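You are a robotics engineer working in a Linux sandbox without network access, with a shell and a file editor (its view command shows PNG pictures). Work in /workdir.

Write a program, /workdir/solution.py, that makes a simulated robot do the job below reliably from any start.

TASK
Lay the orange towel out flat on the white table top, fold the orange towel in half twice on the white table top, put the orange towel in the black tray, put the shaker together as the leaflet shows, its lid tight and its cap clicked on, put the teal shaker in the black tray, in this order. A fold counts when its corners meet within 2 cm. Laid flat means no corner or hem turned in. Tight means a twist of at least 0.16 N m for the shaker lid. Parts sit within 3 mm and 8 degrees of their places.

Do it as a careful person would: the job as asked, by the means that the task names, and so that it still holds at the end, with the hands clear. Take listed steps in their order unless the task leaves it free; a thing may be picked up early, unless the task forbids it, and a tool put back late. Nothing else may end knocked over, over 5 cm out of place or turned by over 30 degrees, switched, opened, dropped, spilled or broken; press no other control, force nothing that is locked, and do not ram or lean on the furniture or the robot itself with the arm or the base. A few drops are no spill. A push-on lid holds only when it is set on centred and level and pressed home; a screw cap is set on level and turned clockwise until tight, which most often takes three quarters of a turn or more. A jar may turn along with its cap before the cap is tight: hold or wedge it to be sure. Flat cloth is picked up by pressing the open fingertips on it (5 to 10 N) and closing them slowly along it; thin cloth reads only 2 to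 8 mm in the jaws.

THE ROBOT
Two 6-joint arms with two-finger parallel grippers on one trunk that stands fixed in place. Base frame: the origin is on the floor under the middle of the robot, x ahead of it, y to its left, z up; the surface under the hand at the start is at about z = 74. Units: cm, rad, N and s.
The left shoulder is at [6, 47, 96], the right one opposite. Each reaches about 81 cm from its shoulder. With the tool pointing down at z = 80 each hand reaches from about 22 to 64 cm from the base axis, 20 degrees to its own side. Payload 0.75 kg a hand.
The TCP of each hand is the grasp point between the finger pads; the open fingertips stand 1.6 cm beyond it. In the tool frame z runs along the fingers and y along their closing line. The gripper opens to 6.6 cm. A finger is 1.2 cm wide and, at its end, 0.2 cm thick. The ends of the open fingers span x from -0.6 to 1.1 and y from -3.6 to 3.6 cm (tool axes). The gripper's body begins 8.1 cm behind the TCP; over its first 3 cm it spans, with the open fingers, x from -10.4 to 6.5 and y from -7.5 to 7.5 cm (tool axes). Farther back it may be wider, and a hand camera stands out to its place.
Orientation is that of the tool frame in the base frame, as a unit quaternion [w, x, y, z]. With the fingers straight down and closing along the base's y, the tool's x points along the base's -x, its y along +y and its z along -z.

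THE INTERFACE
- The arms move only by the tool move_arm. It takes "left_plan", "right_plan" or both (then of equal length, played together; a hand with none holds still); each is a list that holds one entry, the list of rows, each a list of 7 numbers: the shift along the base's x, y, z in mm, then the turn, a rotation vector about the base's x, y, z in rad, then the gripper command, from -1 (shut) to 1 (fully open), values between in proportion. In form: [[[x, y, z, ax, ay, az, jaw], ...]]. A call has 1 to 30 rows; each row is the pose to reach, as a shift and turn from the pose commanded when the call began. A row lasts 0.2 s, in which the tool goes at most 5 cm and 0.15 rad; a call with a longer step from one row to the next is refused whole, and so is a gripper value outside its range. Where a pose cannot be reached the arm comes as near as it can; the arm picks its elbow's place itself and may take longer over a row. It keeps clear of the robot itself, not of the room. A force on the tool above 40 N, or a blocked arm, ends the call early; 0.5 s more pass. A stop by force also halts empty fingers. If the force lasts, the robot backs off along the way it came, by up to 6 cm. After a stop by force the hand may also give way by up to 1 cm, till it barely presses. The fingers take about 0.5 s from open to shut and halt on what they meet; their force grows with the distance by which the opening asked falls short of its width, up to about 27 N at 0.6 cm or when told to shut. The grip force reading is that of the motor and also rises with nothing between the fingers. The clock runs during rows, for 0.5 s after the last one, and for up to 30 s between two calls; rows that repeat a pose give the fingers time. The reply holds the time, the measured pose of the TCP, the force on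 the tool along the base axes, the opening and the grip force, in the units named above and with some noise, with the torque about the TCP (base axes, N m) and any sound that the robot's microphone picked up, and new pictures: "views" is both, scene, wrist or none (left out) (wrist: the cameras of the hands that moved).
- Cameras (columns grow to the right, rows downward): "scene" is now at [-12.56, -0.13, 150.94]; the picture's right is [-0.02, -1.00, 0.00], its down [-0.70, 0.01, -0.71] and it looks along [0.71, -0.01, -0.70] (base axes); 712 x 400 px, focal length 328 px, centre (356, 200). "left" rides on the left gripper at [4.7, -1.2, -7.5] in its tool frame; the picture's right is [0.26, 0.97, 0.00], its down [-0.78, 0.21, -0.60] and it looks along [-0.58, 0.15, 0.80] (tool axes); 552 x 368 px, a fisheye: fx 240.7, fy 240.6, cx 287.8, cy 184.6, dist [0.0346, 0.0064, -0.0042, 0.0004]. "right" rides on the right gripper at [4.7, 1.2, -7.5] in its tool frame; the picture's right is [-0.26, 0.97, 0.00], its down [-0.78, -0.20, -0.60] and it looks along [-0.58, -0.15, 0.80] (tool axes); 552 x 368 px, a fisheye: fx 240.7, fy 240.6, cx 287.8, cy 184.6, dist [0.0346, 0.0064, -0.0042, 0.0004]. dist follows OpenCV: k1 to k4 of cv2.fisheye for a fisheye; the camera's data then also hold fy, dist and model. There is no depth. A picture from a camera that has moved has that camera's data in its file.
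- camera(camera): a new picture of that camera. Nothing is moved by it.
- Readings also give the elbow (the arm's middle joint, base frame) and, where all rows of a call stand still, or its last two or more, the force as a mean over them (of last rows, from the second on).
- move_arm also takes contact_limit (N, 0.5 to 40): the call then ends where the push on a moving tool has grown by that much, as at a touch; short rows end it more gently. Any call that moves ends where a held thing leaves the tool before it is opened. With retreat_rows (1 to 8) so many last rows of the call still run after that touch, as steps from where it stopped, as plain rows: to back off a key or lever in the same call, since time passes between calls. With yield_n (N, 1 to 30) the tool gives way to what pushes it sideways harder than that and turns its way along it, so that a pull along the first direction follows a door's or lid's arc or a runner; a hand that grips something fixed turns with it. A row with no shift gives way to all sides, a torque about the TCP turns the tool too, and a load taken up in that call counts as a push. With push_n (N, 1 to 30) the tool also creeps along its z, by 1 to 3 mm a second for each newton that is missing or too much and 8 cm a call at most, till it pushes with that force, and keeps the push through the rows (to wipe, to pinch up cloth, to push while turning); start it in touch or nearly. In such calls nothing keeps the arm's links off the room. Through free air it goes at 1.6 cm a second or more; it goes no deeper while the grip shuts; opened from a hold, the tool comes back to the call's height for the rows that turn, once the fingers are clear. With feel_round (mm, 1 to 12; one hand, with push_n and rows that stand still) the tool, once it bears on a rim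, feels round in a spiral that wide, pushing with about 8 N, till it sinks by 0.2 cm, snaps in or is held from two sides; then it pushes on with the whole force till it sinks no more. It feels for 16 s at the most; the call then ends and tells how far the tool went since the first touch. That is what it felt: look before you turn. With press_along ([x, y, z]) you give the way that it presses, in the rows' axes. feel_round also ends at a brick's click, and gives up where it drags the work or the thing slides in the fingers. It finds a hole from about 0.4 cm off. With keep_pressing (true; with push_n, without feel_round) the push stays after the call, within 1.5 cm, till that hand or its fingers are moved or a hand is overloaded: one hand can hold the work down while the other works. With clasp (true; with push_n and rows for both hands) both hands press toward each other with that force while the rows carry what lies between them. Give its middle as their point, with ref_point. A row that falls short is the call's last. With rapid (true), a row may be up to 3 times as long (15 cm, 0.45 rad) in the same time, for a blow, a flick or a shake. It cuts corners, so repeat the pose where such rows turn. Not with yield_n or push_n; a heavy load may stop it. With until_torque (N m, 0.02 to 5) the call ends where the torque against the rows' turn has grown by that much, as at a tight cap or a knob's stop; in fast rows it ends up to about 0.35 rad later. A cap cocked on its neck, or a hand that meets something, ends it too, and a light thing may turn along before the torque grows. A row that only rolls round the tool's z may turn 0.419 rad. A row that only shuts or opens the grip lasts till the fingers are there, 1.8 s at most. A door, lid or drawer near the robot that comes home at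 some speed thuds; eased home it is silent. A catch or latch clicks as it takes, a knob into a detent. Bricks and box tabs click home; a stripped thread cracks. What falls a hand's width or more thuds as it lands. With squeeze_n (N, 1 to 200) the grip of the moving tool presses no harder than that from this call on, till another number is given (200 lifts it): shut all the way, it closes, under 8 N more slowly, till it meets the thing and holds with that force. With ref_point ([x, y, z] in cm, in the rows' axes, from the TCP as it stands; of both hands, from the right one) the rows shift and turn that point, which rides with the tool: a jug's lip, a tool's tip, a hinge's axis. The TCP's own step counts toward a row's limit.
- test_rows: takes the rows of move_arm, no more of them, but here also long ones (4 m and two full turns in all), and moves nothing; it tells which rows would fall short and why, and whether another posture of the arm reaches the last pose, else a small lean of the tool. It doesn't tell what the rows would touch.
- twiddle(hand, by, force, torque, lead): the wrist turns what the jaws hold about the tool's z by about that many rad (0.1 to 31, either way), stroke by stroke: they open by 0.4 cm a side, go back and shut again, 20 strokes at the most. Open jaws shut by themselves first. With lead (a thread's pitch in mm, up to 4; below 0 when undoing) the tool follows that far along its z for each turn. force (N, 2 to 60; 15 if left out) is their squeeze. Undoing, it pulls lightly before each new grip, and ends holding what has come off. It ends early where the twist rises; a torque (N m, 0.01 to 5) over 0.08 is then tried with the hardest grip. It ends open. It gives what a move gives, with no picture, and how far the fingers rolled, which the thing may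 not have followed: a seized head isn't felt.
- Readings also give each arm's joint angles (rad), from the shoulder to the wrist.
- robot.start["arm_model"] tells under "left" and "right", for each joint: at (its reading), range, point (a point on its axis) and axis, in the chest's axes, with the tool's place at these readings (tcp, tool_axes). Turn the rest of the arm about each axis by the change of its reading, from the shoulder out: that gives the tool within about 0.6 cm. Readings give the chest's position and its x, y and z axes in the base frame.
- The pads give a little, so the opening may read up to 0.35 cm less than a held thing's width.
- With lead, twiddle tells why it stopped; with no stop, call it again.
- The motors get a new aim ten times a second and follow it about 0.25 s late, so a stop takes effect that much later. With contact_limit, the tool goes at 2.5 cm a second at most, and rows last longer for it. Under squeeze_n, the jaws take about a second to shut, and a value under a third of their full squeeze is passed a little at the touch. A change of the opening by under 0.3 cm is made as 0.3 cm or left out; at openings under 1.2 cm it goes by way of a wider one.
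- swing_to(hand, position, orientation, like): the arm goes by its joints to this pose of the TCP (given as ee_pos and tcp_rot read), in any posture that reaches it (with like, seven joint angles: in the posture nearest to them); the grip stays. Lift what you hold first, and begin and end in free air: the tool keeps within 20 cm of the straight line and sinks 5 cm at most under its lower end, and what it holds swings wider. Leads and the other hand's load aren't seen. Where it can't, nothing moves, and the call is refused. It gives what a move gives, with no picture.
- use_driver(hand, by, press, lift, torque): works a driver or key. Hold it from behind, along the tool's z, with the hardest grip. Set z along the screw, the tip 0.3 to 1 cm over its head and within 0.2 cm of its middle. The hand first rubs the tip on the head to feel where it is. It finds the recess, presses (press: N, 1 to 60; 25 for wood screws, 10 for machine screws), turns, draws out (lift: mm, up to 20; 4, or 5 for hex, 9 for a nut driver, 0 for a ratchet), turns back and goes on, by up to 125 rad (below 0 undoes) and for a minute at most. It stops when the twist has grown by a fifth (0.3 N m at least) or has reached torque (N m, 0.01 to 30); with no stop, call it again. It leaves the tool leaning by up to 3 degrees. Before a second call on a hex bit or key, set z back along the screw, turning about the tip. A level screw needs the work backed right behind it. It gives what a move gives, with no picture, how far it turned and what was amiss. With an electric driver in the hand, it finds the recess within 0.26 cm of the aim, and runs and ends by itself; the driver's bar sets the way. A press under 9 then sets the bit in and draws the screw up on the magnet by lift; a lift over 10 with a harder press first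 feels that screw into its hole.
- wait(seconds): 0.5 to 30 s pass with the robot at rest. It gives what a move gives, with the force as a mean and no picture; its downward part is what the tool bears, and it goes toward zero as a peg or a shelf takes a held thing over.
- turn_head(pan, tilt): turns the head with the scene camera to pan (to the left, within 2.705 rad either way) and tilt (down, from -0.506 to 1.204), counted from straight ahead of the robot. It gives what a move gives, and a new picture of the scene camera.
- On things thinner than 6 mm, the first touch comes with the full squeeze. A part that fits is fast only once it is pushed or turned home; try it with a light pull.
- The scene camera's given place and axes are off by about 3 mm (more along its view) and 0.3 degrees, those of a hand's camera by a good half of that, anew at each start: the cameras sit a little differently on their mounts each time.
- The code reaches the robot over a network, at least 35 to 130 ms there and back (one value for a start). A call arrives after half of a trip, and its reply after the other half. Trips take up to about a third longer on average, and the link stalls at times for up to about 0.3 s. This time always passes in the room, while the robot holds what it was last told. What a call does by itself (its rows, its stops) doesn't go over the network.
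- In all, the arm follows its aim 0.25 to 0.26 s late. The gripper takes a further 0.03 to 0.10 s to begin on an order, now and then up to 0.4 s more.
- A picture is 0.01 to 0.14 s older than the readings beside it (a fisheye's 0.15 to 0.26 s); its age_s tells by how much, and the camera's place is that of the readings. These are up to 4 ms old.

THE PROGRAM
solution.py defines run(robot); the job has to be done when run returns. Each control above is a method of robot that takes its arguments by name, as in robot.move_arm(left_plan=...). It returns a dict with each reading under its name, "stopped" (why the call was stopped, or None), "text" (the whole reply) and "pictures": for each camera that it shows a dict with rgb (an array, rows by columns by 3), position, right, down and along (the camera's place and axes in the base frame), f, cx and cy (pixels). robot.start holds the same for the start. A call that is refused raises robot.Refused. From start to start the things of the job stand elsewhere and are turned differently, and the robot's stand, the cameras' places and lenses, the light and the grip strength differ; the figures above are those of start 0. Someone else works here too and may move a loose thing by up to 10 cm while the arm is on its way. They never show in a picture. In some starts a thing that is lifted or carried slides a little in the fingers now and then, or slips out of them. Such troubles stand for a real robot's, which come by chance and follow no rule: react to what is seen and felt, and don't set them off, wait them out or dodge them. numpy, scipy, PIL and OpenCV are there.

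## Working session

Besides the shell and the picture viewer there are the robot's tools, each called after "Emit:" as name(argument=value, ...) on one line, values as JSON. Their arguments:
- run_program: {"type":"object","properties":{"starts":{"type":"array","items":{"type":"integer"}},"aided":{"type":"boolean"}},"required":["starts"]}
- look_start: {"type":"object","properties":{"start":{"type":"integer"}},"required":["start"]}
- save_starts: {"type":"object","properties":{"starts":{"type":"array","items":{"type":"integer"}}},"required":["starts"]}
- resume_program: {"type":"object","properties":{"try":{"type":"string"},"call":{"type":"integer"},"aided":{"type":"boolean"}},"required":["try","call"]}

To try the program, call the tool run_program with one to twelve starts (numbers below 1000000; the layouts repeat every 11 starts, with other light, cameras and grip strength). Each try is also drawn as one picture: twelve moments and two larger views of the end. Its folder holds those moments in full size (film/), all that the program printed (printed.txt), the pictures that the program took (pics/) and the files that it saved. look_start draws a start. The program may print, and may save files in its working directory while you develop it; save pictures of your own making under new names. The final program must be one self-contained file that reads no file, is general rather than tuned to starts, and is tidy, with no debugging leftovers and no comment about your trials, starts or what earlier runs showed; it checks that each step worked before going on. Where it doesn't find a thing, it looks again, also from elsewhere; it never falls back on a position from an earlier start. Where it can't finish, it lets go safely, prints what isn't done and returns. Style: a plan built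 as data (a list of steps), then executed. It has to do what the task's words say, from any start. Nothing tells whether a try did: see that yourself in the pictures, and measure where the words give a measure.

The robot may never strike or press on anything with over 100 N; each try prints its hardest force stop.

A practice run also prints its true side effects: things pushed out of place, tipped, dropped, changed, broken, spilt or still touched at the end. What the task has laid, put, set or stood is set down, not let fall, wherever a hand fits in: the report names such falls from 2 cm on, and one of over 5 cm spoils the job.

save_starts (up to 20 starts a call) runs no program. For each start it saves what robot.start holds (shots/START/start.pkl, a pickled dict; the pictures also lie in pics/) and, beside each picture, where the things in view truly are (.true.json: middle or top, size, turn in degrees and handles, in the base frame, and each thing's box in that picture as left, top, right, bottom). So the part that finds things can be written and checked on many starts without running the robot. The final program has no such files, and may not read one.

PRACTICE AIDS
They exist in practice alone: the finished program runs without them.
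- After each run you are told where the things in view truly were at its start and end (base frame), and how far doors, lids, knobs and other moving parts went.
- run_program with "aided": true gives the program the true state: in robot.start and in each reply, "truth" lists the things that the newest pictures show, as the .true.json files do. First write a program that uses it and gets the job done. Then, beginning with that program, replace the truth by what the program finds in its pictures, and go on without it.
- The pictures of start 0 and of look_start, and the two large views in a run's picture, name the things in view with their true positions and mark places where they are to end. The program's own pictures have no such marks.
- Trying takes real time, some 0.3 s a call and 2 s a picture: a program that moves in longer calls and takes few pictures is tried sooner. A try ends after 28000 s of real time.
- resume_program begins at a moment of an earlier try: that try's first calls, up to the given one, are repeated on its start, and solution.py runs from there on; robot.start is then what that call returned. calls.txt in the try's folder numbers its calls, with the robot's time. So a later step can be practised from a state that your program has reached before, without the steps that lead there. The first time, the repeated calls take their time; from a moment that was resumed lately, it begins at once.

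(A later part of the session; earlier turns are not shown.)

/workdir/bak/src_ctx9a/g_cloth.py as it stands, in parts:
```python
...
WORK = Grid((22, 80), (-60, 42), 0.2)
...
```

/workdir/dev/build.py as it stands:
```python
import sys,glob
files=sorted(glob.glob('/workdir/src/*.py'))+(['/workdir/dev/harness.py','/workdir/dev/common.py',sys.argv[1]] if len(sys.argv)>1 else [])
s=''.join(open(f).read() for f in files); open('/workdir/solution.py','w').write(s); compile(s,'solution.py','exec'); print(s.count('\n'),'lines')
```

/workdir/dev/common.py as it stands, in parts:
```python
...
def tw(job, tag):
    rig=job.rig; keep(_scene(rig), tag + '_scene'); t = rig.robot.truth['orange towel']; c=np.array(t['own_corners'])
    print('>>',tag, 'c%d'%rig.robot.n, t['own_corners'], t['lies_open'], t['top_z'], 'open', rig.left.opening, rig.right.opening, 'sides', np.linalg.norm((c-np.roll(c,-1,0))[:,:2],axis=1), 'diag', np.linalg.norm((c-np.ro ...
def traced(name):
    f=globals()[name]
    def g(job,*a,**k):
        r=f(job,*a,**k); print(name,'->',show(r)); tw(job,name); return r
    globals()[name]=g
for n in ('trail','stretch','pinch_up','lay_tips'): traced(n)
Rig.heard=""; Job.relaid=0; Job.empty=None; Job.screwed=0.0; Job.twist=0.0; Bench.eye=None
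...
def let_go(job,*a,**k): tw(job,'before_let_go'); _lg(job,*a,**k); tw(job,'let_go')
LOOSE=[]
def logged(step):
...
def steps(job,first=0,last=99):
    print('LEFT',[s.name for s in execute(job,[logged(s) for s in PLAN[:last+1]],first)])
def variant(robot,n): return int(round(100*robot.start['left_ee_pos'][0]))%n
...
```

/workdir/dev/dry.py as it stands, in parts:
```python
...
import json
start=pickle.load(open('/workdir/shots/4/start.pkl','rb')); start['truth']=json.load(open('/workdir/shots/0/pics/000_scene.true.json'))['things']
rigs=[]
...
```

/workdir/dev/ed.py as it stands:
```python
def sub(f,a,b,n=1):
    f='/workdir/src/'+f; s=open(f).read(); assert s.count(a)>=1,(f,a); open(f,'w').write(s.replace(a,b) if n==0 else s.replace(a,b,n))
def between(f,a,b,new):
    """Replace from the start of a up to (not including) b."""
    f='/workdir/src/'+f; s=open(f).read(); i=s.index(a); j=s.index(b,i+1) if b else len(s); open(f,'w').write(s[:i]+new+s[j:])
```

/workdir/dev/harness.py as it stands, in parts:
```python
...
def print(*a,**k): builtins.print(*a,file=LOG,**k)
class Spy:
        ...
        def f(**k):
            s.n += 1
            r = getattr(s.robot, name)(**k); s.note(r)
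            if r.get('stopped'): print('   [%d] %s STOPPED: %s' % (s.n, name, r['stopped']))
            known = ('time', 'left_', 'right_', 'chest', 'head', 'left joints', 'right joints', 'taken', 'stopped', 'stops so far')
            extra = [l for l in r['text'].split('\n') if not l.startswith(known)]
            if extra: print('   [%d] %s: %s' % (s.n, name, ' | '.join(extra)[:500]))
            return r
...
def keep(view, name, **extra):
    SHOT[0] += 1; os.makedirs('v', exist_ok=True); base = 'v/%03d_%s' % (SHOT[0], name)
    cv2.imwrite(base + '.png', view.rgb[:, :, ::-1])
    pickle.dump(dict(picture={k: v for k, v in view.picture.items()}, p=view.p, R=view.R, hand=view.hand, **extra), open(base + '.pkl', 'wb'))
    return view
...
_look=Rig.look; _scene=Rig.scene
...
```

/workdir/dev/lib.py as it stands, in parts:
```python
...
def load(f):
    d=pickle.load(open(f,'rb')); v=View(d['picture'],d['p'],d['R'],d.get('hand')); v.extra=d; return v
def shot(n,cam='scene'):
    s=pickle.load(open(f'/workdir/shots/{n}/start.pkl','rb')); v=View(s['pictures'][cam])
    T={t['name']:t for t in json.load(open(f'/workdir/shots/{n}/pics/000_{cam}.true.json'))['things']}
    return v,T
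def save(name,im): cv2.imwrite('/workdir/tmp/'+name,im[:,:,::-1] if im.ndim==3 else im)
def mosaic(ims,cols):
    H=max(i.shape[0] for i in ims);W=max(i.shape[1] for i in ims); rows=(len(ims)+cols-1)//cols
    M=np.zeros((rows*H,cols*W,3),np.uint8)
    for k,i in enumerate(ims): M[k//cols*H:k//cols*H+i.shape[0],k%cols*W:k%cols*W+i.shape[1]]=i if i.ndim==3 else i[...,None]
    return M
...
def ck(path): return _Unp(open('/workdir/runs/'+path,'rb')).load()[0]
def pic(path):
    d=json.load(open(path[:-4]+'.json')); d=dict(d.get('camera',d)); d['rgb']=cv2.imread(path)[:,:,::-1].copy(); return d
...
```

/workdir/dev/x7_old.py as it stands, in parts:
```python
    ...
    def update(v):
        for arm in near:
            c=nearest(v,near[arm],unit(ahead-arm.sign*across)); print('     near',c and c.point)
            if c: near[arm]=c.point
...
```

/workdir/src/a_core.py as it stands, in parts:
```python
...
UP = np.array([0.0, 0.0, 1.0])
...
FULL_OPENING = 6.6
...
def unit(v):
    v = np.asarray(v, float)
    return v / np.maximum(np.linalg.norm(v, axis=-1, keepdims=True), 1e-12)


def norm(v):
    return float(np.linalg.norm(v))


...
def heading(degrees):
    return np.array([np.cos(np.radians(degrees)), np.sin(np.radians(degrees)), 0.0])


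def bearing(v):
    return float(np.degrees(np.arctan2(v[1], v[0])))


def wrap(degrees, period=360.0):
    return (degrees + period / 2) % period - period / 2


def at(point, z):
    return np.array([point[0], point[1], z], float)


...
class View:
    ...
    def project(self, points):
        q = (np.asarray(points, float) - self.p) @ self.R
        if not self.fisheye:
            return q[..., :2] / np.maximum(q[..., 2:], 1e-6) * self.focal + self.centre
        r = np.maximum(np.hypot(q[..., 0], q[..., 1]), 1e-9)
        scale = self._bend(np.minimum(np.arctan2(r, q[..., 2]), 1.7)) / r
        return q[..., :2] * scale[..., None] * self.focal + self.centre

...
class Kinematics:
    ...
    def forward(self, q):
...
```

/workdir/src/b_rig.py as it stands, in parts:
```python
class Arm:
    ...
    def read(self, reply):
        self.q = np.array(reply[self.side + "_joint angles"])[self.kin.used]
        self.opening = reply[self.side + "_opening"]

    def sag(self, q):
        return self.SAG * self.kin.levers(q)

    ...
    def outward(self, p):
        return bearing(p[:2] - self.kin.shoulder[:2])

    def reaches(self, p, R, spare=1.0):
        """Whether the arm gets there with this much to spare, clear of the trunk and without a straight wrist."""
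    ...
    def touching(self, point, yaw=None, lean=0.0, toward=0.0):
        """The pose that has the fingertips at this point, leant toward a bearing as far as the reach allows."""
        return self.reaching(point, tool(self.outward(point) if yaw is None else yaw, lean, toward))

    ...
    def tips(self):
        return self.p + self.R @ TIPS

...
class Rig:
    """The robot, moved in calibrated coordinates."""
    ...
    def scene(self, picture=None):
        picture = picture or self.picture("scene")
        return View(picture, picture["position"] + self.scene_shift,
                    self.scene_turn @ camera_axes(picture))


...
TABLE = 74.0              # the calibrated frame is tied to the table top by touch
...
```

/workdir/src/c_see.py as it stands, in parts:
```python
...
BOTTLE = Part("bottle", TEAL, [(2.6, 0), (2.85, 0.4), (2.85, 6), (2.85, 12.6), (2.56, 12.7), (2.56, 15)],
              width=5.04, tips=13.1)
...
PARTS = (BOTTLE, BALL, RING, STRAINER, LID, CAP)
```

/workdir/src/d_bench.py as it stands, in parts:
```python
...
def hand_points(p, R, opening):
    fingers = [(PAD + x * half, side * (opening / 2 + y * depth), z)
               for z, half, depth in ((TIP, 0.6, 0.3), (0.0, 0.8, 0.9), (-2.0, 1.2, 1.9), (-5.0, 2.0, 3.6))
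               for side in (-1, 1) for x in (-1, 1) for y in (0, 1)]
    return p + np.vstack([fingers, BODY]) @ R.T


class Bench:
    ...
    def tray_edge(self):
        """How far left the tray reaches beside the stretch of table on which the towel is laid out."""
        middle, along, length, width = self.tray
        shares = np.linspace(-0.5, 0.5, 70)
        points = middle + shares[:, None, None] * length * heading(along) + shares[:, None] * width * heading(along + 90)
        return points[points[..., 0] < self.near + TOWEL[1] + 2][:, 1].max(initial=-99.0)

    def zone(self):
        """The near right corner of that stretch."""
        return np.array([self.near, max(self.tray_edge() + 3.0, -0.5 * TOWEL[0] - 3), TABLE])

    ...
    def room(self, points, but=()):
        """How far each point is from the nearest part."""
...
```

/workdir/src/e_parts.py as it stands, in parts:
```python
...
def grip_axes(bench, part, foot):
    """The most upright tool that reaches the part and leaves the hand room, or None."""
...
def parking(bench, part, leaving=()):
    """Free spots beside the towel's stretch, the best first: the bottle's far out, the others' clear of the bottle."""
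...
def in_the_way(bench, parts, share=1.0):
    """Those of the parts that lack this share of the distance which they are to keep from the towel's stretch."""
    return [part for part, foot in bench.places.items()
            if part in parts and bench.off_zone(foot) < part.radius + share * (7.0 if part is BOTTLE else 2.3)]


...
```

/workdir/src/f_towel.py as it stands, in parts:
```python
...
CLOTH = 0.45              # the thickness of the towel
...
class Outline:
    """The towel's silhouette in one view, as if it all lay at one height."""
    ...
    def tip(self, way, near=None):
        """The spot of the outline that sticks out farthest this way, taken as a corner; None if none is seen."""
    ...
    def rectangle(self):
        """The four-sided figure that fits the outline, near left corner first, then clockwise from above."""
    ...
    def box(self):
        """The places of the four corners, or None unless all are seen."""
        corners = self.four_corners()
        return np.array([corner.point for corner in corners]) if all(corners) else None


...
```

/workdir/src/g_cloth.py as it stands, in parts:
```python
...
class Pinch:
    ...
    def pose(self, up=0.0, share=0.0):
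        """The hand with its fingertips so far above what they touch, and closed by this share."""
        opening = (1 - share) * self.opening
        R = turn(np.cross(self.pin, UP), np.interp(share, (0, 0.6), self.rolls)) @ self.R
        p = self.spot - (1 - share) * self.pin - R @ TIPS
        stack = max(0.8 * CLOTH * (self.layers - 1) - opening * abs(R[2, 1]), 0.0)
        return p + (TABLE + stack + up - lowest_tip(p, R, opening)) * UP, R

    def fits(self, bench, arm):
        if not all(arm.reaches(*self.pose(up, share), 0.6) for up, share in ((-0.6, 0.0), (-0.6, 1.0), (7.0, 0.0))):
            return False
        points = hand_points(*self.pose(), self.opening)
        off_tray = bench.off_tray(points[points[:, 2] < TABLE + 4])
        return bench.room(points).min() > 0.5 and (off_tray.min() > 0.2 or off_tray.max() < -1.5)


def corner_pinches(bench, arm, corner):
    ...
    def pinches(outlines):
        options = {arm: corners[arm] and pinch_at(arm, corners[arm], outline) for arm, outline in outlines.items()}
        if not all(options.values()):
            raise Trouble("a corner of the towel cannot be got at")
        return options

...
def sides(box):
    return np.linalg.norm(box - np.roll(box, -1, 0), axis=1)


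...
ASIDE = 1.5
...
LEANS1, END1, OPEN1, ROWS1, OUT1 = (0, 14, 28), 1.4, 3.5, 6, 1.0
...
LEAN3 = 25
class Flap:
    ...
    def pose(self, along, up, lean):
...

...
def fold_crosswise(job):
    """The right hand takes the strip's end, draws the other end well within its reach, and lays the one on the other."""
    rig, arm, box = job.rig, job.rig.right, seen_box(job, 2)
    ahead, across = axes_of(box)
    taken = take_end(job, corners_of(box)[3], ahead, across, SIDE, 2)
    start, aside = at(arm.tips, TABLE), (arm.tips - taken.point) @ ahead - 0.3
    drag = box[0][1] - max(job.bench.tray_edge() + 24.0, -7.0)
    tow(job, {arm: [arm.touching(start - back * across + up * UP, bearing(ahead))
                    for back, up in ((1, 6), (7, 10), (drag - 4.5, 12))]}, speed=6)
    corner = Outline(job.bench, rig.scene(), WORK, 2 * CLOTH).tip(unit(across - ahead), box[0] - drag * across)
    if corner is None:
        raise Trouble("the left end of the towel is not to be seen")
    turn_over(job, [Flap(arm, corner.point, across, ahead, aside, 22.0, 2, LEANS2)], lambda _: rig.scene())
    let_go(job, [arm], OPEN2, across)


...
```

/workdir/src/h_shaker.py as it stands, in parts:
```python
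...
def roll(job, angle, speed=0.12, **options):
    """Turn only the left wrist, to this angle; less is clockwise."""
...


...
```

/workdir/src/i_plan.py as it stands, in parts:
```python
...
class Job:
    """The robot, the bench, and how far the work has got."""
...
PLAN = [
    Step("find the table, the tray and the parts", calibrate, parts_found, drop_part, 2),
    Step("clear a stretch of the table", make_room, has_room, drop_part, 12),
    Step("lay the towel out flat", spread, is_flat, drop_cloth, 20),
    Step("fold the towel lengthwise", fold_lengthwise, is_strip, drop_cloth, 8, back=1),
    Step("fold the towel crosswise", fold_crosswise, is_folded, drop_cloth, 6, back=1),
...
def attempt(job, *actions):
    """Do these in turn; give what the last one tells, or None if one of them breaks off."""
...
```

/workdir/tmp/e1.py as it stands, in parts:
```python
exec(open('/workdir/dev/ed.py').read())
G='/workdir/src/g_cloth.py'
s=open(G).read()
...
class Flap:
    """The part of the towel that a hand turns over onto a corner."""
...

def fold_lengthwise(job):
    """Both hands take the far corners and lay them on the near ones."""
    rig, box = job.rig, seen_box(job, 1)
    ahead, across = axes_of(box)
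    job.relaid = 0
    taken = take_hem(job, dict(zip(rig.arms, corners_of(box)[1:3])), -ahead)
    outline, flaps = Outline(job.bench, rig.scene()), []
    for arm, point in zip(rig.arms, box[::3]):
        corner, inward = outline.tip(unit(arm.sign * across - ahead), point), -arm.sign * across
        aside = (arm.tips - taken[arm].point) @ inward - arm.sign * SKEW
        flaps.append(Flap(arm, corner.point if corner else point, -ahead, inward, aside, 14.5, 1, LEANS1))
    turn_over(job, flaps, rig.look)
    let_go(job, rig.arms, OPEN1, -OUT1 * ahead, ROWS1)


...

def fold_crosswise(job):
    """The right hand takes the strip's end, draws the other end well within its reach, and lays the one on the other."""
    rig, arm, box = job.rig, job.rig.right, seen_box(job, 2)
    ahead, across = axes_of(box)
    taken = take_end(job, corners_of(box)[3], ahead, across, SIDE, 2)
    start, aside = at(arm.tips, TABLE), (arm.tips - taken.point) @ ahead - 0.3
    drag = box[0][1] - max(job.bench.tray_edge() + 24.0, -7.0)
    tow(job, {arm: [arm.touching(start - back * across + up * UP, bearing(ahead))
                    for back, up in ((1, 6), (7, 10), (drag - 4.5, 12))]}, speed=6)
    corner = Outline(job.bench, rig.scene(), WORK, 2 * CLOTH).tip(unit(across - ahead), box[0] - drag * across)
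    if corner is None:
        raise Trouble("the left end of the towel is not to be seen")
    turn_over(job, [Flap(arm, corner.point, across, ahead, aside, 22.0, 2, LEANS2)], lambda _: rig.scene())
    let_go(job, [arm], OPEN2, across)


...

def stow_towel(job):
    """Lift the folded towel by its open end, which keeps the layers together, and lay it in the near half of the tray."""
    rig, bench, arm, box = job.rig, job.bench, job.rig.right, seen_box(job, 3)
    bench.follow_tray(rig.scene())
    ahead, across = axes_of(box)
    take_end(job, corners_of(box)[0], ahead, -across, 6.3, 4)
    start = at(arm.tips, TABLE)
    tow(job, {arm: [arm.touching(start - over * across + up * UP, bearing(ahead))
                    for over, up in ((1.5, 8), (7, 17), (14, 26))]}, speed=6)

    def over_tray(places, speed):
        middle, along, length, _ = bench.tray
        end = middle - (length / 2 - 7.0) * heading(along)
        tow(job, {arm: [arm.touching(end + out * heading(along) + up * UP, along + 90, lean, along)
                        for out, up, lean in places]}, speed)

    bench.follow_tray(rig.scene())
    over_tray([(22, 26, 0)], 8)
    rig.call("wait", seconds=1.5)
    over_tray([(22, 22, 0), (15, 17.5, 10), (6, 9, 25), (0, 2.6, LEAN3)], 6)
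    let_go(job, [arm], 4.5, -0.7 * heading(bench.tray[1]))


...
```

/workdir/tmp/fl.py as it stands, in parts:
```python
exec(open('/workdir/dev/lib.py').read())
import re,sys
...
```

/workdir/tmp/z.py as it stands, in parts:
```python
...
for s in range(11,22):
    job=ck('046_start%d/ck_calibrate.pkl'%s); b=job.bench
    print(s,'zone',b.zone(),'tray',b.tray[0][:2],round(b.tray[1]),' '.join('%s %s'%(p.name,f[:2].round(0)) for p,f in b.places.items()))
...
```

```bash
cd /workdir; cat > dev/dry2.py <<'EOF'
# kinematic dry run of the towel steps with painted pictures, on the checkpoints of run 046
exec(open('/workdir/dev/lib.py').read())
import sys
start=pickle.load(open('/workdir/shots/4/start.pkl','rb'))
ST={}
def send(self,commands,free=True,**o):
    for arm,(aims,jaws) in commands.items():
        for a in aims:
            p,R,_=arm.kin.forward(a); w=p-8.4*R[:,2]
            if w[0]<24.5 and w[2]<92.5: print('   KEEPOUT',arm.side,w); break
        arm.aim=aims[-1]; arm.jaw=jaws[-1]; arm.q=arm.aim-arm.sag(arm.aim); arm.opening=max((arm.jaw+1)*3.3,1.0)
    ST['t']=ST.get('t',0)+0.2*max(len(a) for a,_ in commands.values())+0.6
    return True
Rig.send=send; Rig.call=lambda s,n,**k: start
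def painted(v,bench):
    im=np.full(v.rgb.shape,220,np.uint8)
    def poly(P,col):
        P=np.array(P); Q=np.vstack([np.linspace(a,b,30) for a,b in zip(P,np.roll(P,-1,0))])
        cv2.fillPoly(im,[np.round(np.clip(v.project(Q),-3000,3000)*16).astype(np.int32)],col,cv2.LINE_AA,4)
    m,a,l,w=bench.tray
    if not v.fisheye: poly([at(m+s*l/2*heading(a)+t*w/2*heading(a+90),76) for s,t in((1,1),(1,-1),(-1,-1),(-1,1))],(20,20,20))
    x0,x1,y0,y1,z=ST['box']; poly([(x0,y0,z),(x1,y0,z),(x1,y1,z),(x0,y1,z)],(230,110,40))
    v.rgb=im; return v
Rig.picture=lambda s,c: start['pictures'][c]
_l,_s=Rig.look,Rig.scene
Rig.look=lambda s,arm: painted(_l(s,arm),job.bench)
Rig.scene=lambda s,p=None: painted(_s(s,SC),job.bench)
Flap.excess=lambda s,b,v,f=Flap.excess: (f(s,b,v),EX.pop() if EX else 0.0)[1]
_ep=edge_pinch
def edge_pinch(*a,**k):
    r=_ep(*a,**k); ST.setdefault('p',[]).append(r and (float(r.rolls[1]),round(np.degrees(np.arccos(-r.R[2,2]))))); return r
_tow=tow
def tow(job,routes,speed=8.0):
    _tow(job,routes,speed)
    if ST.get('drag'): x0,x1,y0,y1,z=ST['box']; y1=job.rig.right.tips[1]+35.5; ST['box']=(x0,x1,y1-25,y1,z); ST['drag']=0; ST['y1']=y1
for n in range(11,22):
    job=ck('046_start%d/ck_calibrate.pkl'%n); b=job.bench; b.near=b.grid.points[...,0][b.inset>0].min()+4; b.places={}
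    SC=pic(sorted(glob.glob('/workdir/runs/046_start%d/pics/*scene.png'%n))[1])
    x,y,_=b.zone(); out=[]; t0=time.time()
    for name,box in(('spread',(x,x+29.4,y,y+44.4,74.45)),('fold_lengthwise',)*2,('spread',(x,x+14.5,y,y+44.4,74.9)),('fold_crosswise',)*2,('stow_towel',None)):
        if box is None: box=(x,x+14.5,ST['y1']-22,ST['y1'],75.3)
        if not isinstance(box,str): ST['box']=box
        ST['drag']=name=='fold_crosswise'; ST['p']=[]; ST['t']=0; job.relaid=0; EX=[-1,-1,1,1,0,0]
        try: globals()[name](job); out.append('%s %s %.0fs'%(name[:6],ST['p'][-2:],ST['t']))
        except Trouble as e: out.append('%s TROUBLE %s'%(name,e))
    print(n,b.zone()[:2],'edge %.1f y1 %.1f'%(b.tray_edge(),ST['y1']),' | '.join(out),'%.0f'%(time.time()-t0))
EOF
python3 dev/dry2.py 2>&1 | cut -c1-330
```

```text
11 [ 29.  -25.3] edge -28.5 y1 -5.6 spread TROUBLE the hands do not hold a long hem | fold_l [(8.0, 24), (8.0, 6)] 41s | spread TROUBLE the hands do not hold a long hem | fold_c [(18.0, 27), (9.0, 0)] 37s | stow_t [(30.0, 0), (30.0, 0)] 46s 5
12 [ 29.  -25.1] edge -28.1 y1 -5.2 spread TROUBLE the hands do not hold a long hem | fold_l [(8.0, 21), (8.0, 6)] 40s | spread TROUBLE the hands do not hold a long hem | fold_c [(18.0, 0), (18.0, 0)] 36s | stow_t [(30.0, 0), (30.0, 0)] 45s 5
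13 [ 29.25 -25.3 ] edge -33.2 y1 -8.1 spread TROUBLE the hands do not hold a long hem | fold_l [(8.0, 24), (8.0, 9)] 40s | spread TROUBLE the hands do not hold a long hem | fold_c [(18.0, 0), (18.0, 0)] 37s | stow_t [(30.0, 0), (30.0, 0)] 46s 5
14 [ 29.5  -21.21] edge -24.2 y1 -1.9 spread TROUBLE the hands do not hold a long hem | fold_l [(8.0, 12), (8.0, 21)] 41s | spread TROUBLE the hands do not hold a long hem | fold_c [(18.0, 0), (18.0, 0)] 37s | stow_towel TROUBLE the right hand cannot reach [37. -4. 76.] 5
15 [ 29.25 -21.74] edge -24.7 y1 -1.7 spread TROUBLE the hands do not hold a long hem | fold_l [(8.0, 12), (8.0, 18)] 40s | spread TROUBLE the hands do not hold a long hem | fold_c [(9.0, 0), (9.0, 3)] 37s | stow_t [(30.0, 9), (30.0, 12)] 47s 5
16 [ 28.75 -25.3 ] edge -30.9 y1 -7.8 spread TROUBLE the hands do not hold a long hem | fold_l [(8.0, 21), (8.0, 3)] 40s | spread TROUBLE the hands do not hold a long hem | fold_c [(18.0, 0), (18.0, 0)] 37s | stow_t [(30.0, 0), (30.0, 0)] 46s 5
17 [ 29.   -24.16] edge -27.2 y1 -4.5 spread TROUBLE the hands do not hold a long hem | fold_l [(8.0, 18), (8.0, 9)] 41s | spread TROUBLE the hands do not hold a long hem | fold_c [(18.0, 0), (18.0, 0)] 36s | stow_t [(30.0, 0), (30.0, 0)] 47s 5
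18 [ 28.75 -25.3 ] edge -30.2 y1 -6.7 spread TROUBLE the hands do not hold a long hem | fold_l [(8.0, 21), (8.0, 3)] 41s | spread TROUBLE the hands do not hold a long hem | fold_c [(18.0, 0), (18.0, 0)] 37s | stow_t [(30.0, 0), (30.0, 0)] 45s 5
19 [ 29.25 -21.54] edge -24.5 y1 -1.6 spread TROUBLE the hands do not hold a long hem | fold_l [(8.0, 12), (8.0, 15)] 40s | spread TROUBLE the hands do not hold a long hem | fold_c [(18.0, 0), (18.0, 0)] 37s | stow_t [(30.0, 9), (30.0, 12)] 46s 5
20 [ 29.5 -25.3] edge -28.5 y1 -5.8 spread TROUBLE the hands do not hold a long hem | fold_l [(8.0, 27), (8.0, 6)] 41s | spread TROUBLE the hands do not hold a long hem | fold_c [(9.0, 0), (18.0, 0)] 36s | stow_t [(30.0, 0), (30.0, 0)] 45s 5
21 [ 29.25 -24.12] edge -27.1 y1 -4.6 spread TROUBLE the hands do not hold a long hem | fold_l [(8.0, 21), (8.0, 9)] 40s | spread TROUBLE the hands do not hold a long hem | fold_c [(0.0, 0), (9.0, 30)] 38s | stow_t [(30.0, 0), (30.0, 0)] 45s 5
```

```bash
cd /workdir; python3 - <<'EOF'
exec(open('/workdir/dev/ed.py').read())
G='g_cloth.py'
sub(G,'''        if not all(arm.reaches(*self.pose(up, share), 0.6) for up, share in ((-0.6, 0.0), (-0.6, 1.0), (7.0, 0.0))):
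            return False
        points = hand_points(*self.pose(), self.opening)
        off_tray = bench.off_tray(points[points[:, 2] < TABLE + 4])
        return bench.room(points).min() > 0.5 and (off_tray.min() > 0.2 or off_tray.max() < -1.5)
''','''        points = hand_points(*self.pose(), self.opening)
        off_tray = bench.off_tray(points[points[:, 2] < TABLE + 3])
        return (bench.room(points).min() > 0.5 and (off_tray.min() > 0.6 or off_tray.max() < -1.8)
                and all(arm.reaches(*self.pose(*stage), 0.6) for stage in ((-0.6, 0.6), (-0.6, 0), (7, 0), (2.5, 1))))
''')
sub(G,'''    drag = box[0][1] - max(job.bench.tray_edge() + 24.0, -7.0)
    tow(job, {arm: [arm.touching(start - back * across + up * UP, bearing(ahead))
                    for back, up in ((1, 6), (7, 10), (drag - 4.5, 12))]}, speed=6)
    corner = Outline(job.bench, rig.scene(), WORK, 2 * CLOTH).tip(unit(across - ahead), box[0] - drag * across)
''','''    goal = max(job.bench.tray_edge() + 24.0, -7.0)
    tow(job, {arm: [arm.touching(start - back * across + up * UP, bearing(ahead))
                    for back, up in ((1, 6), (7, 10), (start[1] - goal + 35.3, 12))]}, speed=6)
    corner = Outline(job.bench, rig.scene(), WORK, 2 * CLOTH).tip(
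        unit(across - ahead), box[0] + (goal - box[0][1]) * across)
''')
s=open('/workdir/dev/common.py').read()
a=s.index("for n in ('trail'"); b=s.index('LOOSE=[]')
s=s[:a]+'''for n in ('trail','stretch','lay_tips'): traced(n)
_pu=pinch_up
def pinch_up(job,pinches):
    _pu(job,pinches); print('PINCH',[(a.side[0],p.layers,p.spot[:2].round(1).tolist(),float(p.rolls[1]),int(np.degrees(np.arccos(-p.R[2,2]))),round(p.opening,1),a.opening) for a,p in pinches.items()]); tw(job,'pinch_up')
def gaps(job):
    c=np.array(job.rig.robot.truth['orange towel']['own_corners'])[:,:2]
    return np.sort([norm(a-b) for a,b in itertools.combinations(c,2)])
_me=measures
def measures(b,*a):
    print('   box',None if b is None else (b[:,:2].round(1).tolist(),sides(b))); return _me(b,*a)
_ex=Flap.excess
def excess(s,b,v):
    e=_ex(s,b,v); t=s.arm.tips
    print('     K',s.arm.side[0],s.corner[:2],'radius %.2f excess %.2f'%(s.radius,e),'tips',t,b.rig.robot.truth.get('orange towel',{}).get('own_corners')); return e
Flap.excess=excess
_lg=let_go
def let_go(job,*a,**k): print('   tips',*[x.tips for x in a[0]]); tw(job,'before_let_go'); _lg(job,*a,**k); tw(job,'let_go')
'''+s[b:]
s=s.replace("'open', rig.left.opening, rig.right.opening, 'sides', np.linalg.norm((c-np.roll(c,-1,0))[:,:2],axis=1), 'diag', np.linalg.norm((c-np.roll(c,2,0))[:2,:2],axis=1)); return c","'open', rig.left.opening, rig.right.opening); return c")
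s=s.replace("rig=job.rig; keep(_scene(rig), tag + '_scene'); t = rig.robot.truth['orange towel']","rig=job.rig; v=_scene(rig); t = rig.robot.truth['orange towel']; keep(v, tag + '_scene', truth=t)")
open('/workdir/dev/common.py','w').write(s)
EOF
cat > dev/x12.py <<'EOF'
VAR=[dict(ASIDE=1.5,LEANS1=(0,14,28),END1=1.4,OPEN1=3.5,ROWS1=6,OUT1=1.0),
     dict(ASIDE=1.5,LEANS1=(30,45,35),END1=2.4,OPEN1=5.5,ROWS1=2,OUT1=1.0),
     dict(ASIDE=4.5,LEANS1=(50,50,30),END1=1.4,OPEN1=4.5,ROWS1=6,OUT1=1.0),
     dict(ASIDE=3.0,LEANS1=(30,45,35),END1=1.4,OPEN1=5.0,ROWS1=6,OUT1=0.0)]
def closeups(job,tag):
    rig=job.rig; t=rig.robot.truth['orange towel']; c=np.array(t['own_corners']); mid=np.array(t.get('centre',c.mean(0))[:2])
    groups=[(rig.left,c[c[:,1]>mid[1]]),(rig.right,c[c[:,1]<=mid[1]])] if tag=='f1' else [(rig.right,c)]
    for arm,g in groups:
        if not len(g): continue
        p=at(g.mean(0),TABLE); yaw=bearing(mid-p[:2])
        if tag=='f1': yaw=-45*arm.sign
        if abs(wrap(yaw-arm.outward(p)))>140: yaw=arm.outward(p)+140*np.sign(wrap(yaw-arm.outward(p)))
        job.bench.go(arm,*arm.touching(p-1.5*heading(yaw)+6.5*UP,yaw),opening=FULL_OPENING)
        keep(_look(rig,arm),'close_%s_%s'%(tag,arm.side),truth=t)
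def main(robot):
    job=Job(Spy(robot)); steps(job,0,1); rig=job.rig; L=[logged(s) for s in PLAN]
    import re; m=re.search(r'start(\d+)',os.getcwd()); k=int(m.group(1)) if m else variant(robot,4); print('cwd',os.getcwd(),k)
    def go(i):
        ok=attempt(job,L[i].do,L[i].check)
        if not ok: attempt(job,L[i].tidy)
        return ok
    def late(m=0): return rig.reply.get('time',0)>1330-m
    while not late(100):
        globals().update(ASIDE=1.5)
        if not go(2): continue
        k+=1; globals().update(VAR[k%4]); globals().update(LEAN3=(25,42)[k//2%2]); print('VARIANT',k%4,LEAN3)
        if go(3) is None: continue
        attempt(job,lambda j: closeups(j,'f1'))
        if gaps(job)[1]>3.0: continue
        for _ in range(3):
            r=go(4)
            if r is not None or gaps(job)[1]>3.0 or gaps(job)[2]<38: break
        if r is None: continue
        attempt(job,lambda j: closeups(j,'f2'))
        if gaps(job)[5]>4.0: continue
        for _ in range(3):
            r=go(5)
            if r is not None or gaps(job)[5]>4.0: break
        if r is not None: attempt(job,lambda j: closeups(j,'f3'))
    attempt(job,clear_hands)
EOF
python3 dev/dry2.py 2>&1 | sed 's/spread TROUBLE the hands do not hold a long hem//g' | cut -c1-230; python3 -c "
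import json;print([t for t in json.load(open('/workdir/shots/0/pics/000_scene.true.json'))['things'] if 'towel' in t['name']])"
```

```text
11 [ 29.   -24.94] edge -27.9 y1 -4.0  | fold_l [(8.0, 24), (8.0, 6)] 41s |  | fold_c [(18.0, 0), (18.0, 0)] 36s | stow_t [(30.0, 6), (30.0, 6)] 46s 5
12 [ 29.  -25.1] edge -28.1 y1 -4.1  | fold_l [(8.0, 21), (8.0, 6)] 40s |  | fold_c [(18.0, 0), (18.0, 0)] 36s | stow_t [(30.0, 3), (30.0, 6)] 46s 5
13 [ 29.25 -25.3 ] edge -33.2 y1 -7.0  | fold_l [(8.0, 24), (8.0, 9)] 40s |  | fold_c [(18.0, 0), (18.0, 0)] 37s | stow_t [(30.0, 0), (30.0, 0)] 46s 5
14 [ 29.5  -21.21] edge -24.2 y1 -0.3  | fold_l [(8.0, 12), (8.0, 21)] 41s |  | fold_c [(18.0, 0), (18.0, 0)] 36s | stow_t [(30.0, 24), (30.0, 30)] 46s 5
15 [ 29.25 -21.74] edge -24.7 y1 -0.2  | fold_l [(8.0, 12), (8.0, 18)] 40s |  | fold_c [(18.0, 0), (18.0, 0)] 36s | stow_t [(30.0, 21), (30.0, 27)] 47s 5
16 [ 28.75 -25.3 ] edge -30.9 y1 -6.9  | fold_l [(8.0, 21), (8.0, 3)] 40s |  | fold_c [(18.0, 0), (18.0, 0)] 37s | stow_t [(30.0, 0), (30.0, 0)] 46s 5
17 [ 29.   -24.16] edge -27.2 y1 -3.2  | fold_l [(8.0, 18), (8.0, 9)] 41s |  | fold_c [(18.0, 0), (18.0, 0)] 36s | stow_t [(30.0, 6), (30.0, 9)] 47s 5
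18 [ 28.75 -25.3 ] edge -29.6 y1 -5.6  | fold_l [(8.0, 21), (8.0, 3)] 41s |  | fold_c [(18.0, 0), (18.0, 0)] 36s | stow_t [(30.0, 0), (30.0, 0)] 46s 5
19 [ 29.25 -21.54] edge -24.5 y1 -0.6  | fold_l [(8.0, 12), (8.0, 15)] 40s |  | fold_c [(18.0, 0), (18.0, 0)] 36s | stow_t [(30.0, 21), (30.0, 24)] 45s 5
20 [ 29.5 -25.3] edge -28.5 y1 -4.5  | fold_l [(8.0, 27), (8.0, 6)] 41s |  | fold_c [(18.0, 0), (18.0, 0)] 36s | stow_t [(30.0, 0), (30.0, 0)] 45s 5
21 [ 29.25 -24.12] edge -27.1 y1 -3.1  | fold_l [(8.0, 21), (8.0, 9)] 40s |  | fold_c [(18.0, 0), (18.0, 0)] 36s | stow_t [(30.0, 9), (30.0, 12)] 46s 5
[{'name': 'orange towel', 'centre': [62.5, 12.7, 76.5], 'corners': [[56.5, -2.1, 74.3], [61.9, -1.9, 74.8], [68.7, 22.5, 74.3], [58.1, 23.6, 75.3]], 'top_z': 82.8, 'own_corners': [[65.9, 21.6, 74.3], [59.9, 7.1, 74.3], [56.5, -2.1, 74.3], [67.2, 23.5, 74.3]], 'lies_open': 0.24, 'box': [273, 182, 360, 219]}]
```

```bash
cd /workdir; cat > tmp/park.py <<'EOF'
exec(open('/workdir/dev/lib.py').read())
ims=[]
for n in range(11,22):
    job=ck('046_start%d/ck_calibrate.pkl'%n); b=job.bench; b.near=b.grid.points[...,0][b.inset>0].min()+4
    parts=list(PARTS); moved=[]; before=dict(b.places)
    while in_the_way(b,parts):
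        part=min(in_the_way(b,parts),key=lambda p:(grip_axes(b,p,b.places[p]) is None,p is BOTTLE,-p.extent)); parts.remove(part)
        ok=grip_axes(b,part,b.places[part]) is not None
        del b.places[part]; b.places[part]=parking(b,part)[0]; moved.append(part.name+('' if ok else '!'))
    print(n,len(before),moved,'left',[p.name for p in in_the_way(b,PARTS,0.6)],'nogrip',[p.name for p in PARTS if p in b.places and grip_axes(b,p,b.places[p]) is None])
    S=5; im=np.full((50*S,45*S,3),255,np.uint8)
    def px(p): return (int((42-p[1])*S),int((72-p[0])*S))
    z=b.zone(); cv2.rectangle(im,px(z),px(z+[29.4,44.6,0]),(255,150,0),1); cv2.rectangle(im,px((25.5,38.6)),px((93,-56)),(0,0,0),1)
    for p,f in b.places.items():
        cv2.circle(im,px(f),int(p.extent*S),(0,0,255),1); cv2.putText(im,p.name[:3],px(f+[0,2,0]),0,0.35,(0,0,0))
    ims.append(im)
save('m.png',mosaic(ims,6))
EOF
python3 tmp/park.py
```

```text
11 6 ['ball', 'cap', 'bottle'] left [] nogrip []
12 6 ['cap', 'bottle', 'ball'] left [] nogrip []
13 6 ['bottle', 'ball', 'cap'] left [] nogrip ['ring', 'lid']
14 6 ['lid', 'ball', 'bottle', 'cap'] left [] nogrip []
15 6 ['lid', 'strainer', 'ball', 'cap', 'bottle'] left [] nogrip ['strainer']
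16 6 ['ring', 'ball', 'bottle'] left [] nogrip []
17 6 ['ring', 'ball', 'cap', 'bottle'] left [] nogrip ['lid', 'cap']
18 6 ['cap', 'bottle', 'ball'] left [] nogrip ['lid']
19 6 ['ball', 'bottle', 'cap'] left [] nogrip ['lid']
20 6 ['strainer', 'ball', 'cap', 'bottle'] left [] nogrip ['ring', 'lid']
21 6 ['ring', 'ball', 'cap', 'bottle'] left [] nogrip ['ball', 'lid']
```

View /workdir/tmp/m.png

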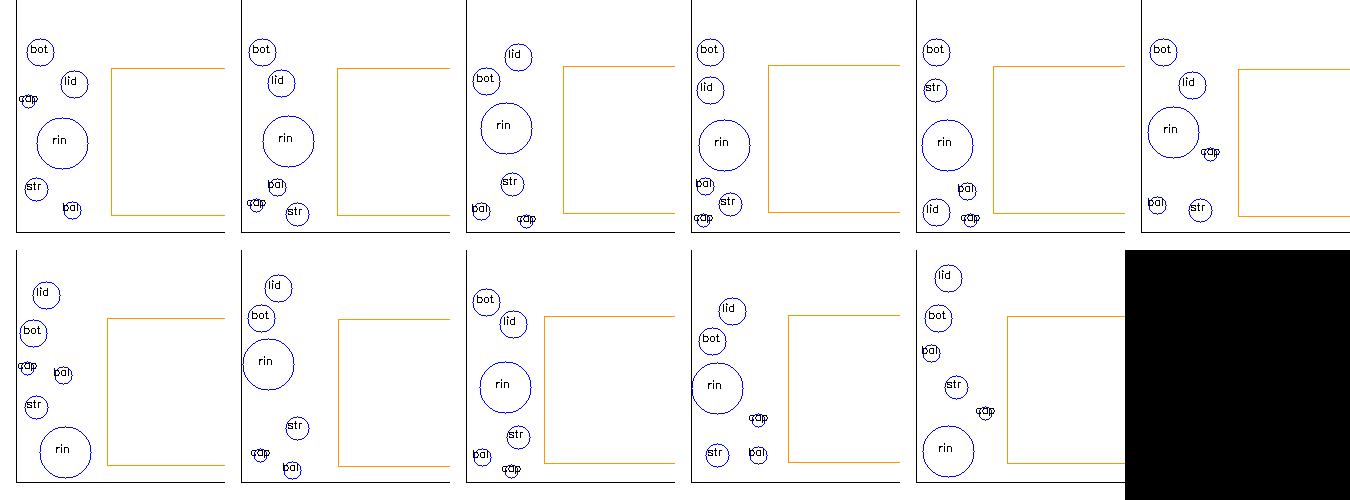

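```bash
cd /workdir; python3 - <<'EOF'
s=open('dev/dry2.py').read()
s=s.replace("; b.places={}\n","""; parts=list(PARTS)
    while in_the_way(b,parts):
        part=min(in_the_way(b,parts),key=lambda p:(grip_axes(b,p,b.places[p]) is None,p is BOTTLE,-p.extent)); parts.remove(part)
        del b.places[part]; b.places[part]=parking(b,part)[0]
    V=VAR[n%4]; globals().update(V)
""").replace("ST={}\n","ST={}; exec(open('/workdir/dev/x12.py').read().split('def closeups')[0])\n")
open('dev/dry2.py','w').write(s)
EOF
python3 dev/dry2.py 2>&1 | sed 's/spread TROUBLE the hands do not hold a long hem//g' | cut -c1-200; python3 dev/build.py dev/x12.py; python3 -m py_compile solution.py; python3 -m pyflakes solution.py 2>&1 | head
```

```text
11 [ 29.   -24.94] edge -27.9 y1 -4.0  | fold_l [(8.0, 27), (8.0, 12)] 40s |  | fold_c [(18.0, 0), (18.0, 0)] 36s | stow_t [(30.0, 6), (30.0, 6)] 46s 4
12 [ 29.  -25.1] edge -28.1 y1 -4.1  | fold_l [(8.0, 21), (8.0, 6)] 40s |  | fold_c [(18.0, 0), (18.0, 0)] 36s | stow_t [(30.0, 3), (30.0, 6)] 46s 4
13 [ 29.25 -25.3 ] edge -33.2 y1 -7.0  | fold_l [(8.0, 24), (8.0, 9)] 39s |  | fold_c [(18.0, 0), (18.0, 0)] 37s | stow_t [(30.0, 0), (30.0, 0)] 46s 4
14 [ 29.5  -21.21] edge -24.2 y1 -0.3  | fold_l [(8.0, 21), (8.0, 30)] 41s |  | fold_c [(18.0, 0), (18.0, 0)] 36s | stow_t [(30.0, 24), (30.0, 30)] 46s 5
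15 [ 29.25 -21.74] edge -24.7 y1 -0.2  | fold_l [(8.0, 15), (8.0, 21)] 40s |  | fold_c [(18.0, 0), (18.0, 0)] 36s | stow_t [(30.0, 21), (30.0, 27)] 47s 5
16 [ 28.75 -25.3 ] edge -30.9 y1 -6.9  | fold_l [(8.0, 21), (8.0, 3)] 40s |  | fold_c [(18.0, 0), (18.0, 0)] 37s | stow_t [(30.0, 0), (30.0, 0)] 46s 5
17 [ 29.   -24.16] edge -27.2 y1 -3.2  | fold_l [(8.0, 18), (8.0, 9)] 40s |  | fold_c [(18.0, 0), (18.0, 0)] 36s | stow_t [(30.0, 6), (30.0, 9)] 47s 5
18 [ 28.75 -25.3 ] edge -29.6 y1 -5.6  | fold_l [(8.0, 27), (8.0, 12)] 41s |  | fold_c [(18.0, 0), (18.0, 0)] 36s | stow_t [(30.0, 0), (30.0, 0)] 46s 5
19 [ 29.25 -21.54] edge -24.5 y1 -0.6  | fold_l [(8.0, 15), (8.0, 21)] 40s |  | fold_c [(18.0, 0), (18.0, 0)] 36s | stow_t [(30.0, 21), (30.0, 24)] 45s 5
20 [ 29.5 -25.3] edge -28.5 y1 -4.5  | fold_l [(4.0, 15), (8.0, 6)] 41s |  | fold_c [(18.0, 0), (18.0, 0)] 36s | stow_t [(30.0, 0), (30.0, 0)] 45s 5
21 [ 29.25 -24.12] edge -27.1 y1 -3.1  | fold_l [(8.0, 21), (8.0, 9)] 39s |  | fold_c [(18.0, 0), (18.0, 0)] 36s | stow_t [(30.0, 9), (30.0, 12)] 46s 5
2563 lines
python3.13: No module named pyflakes
```

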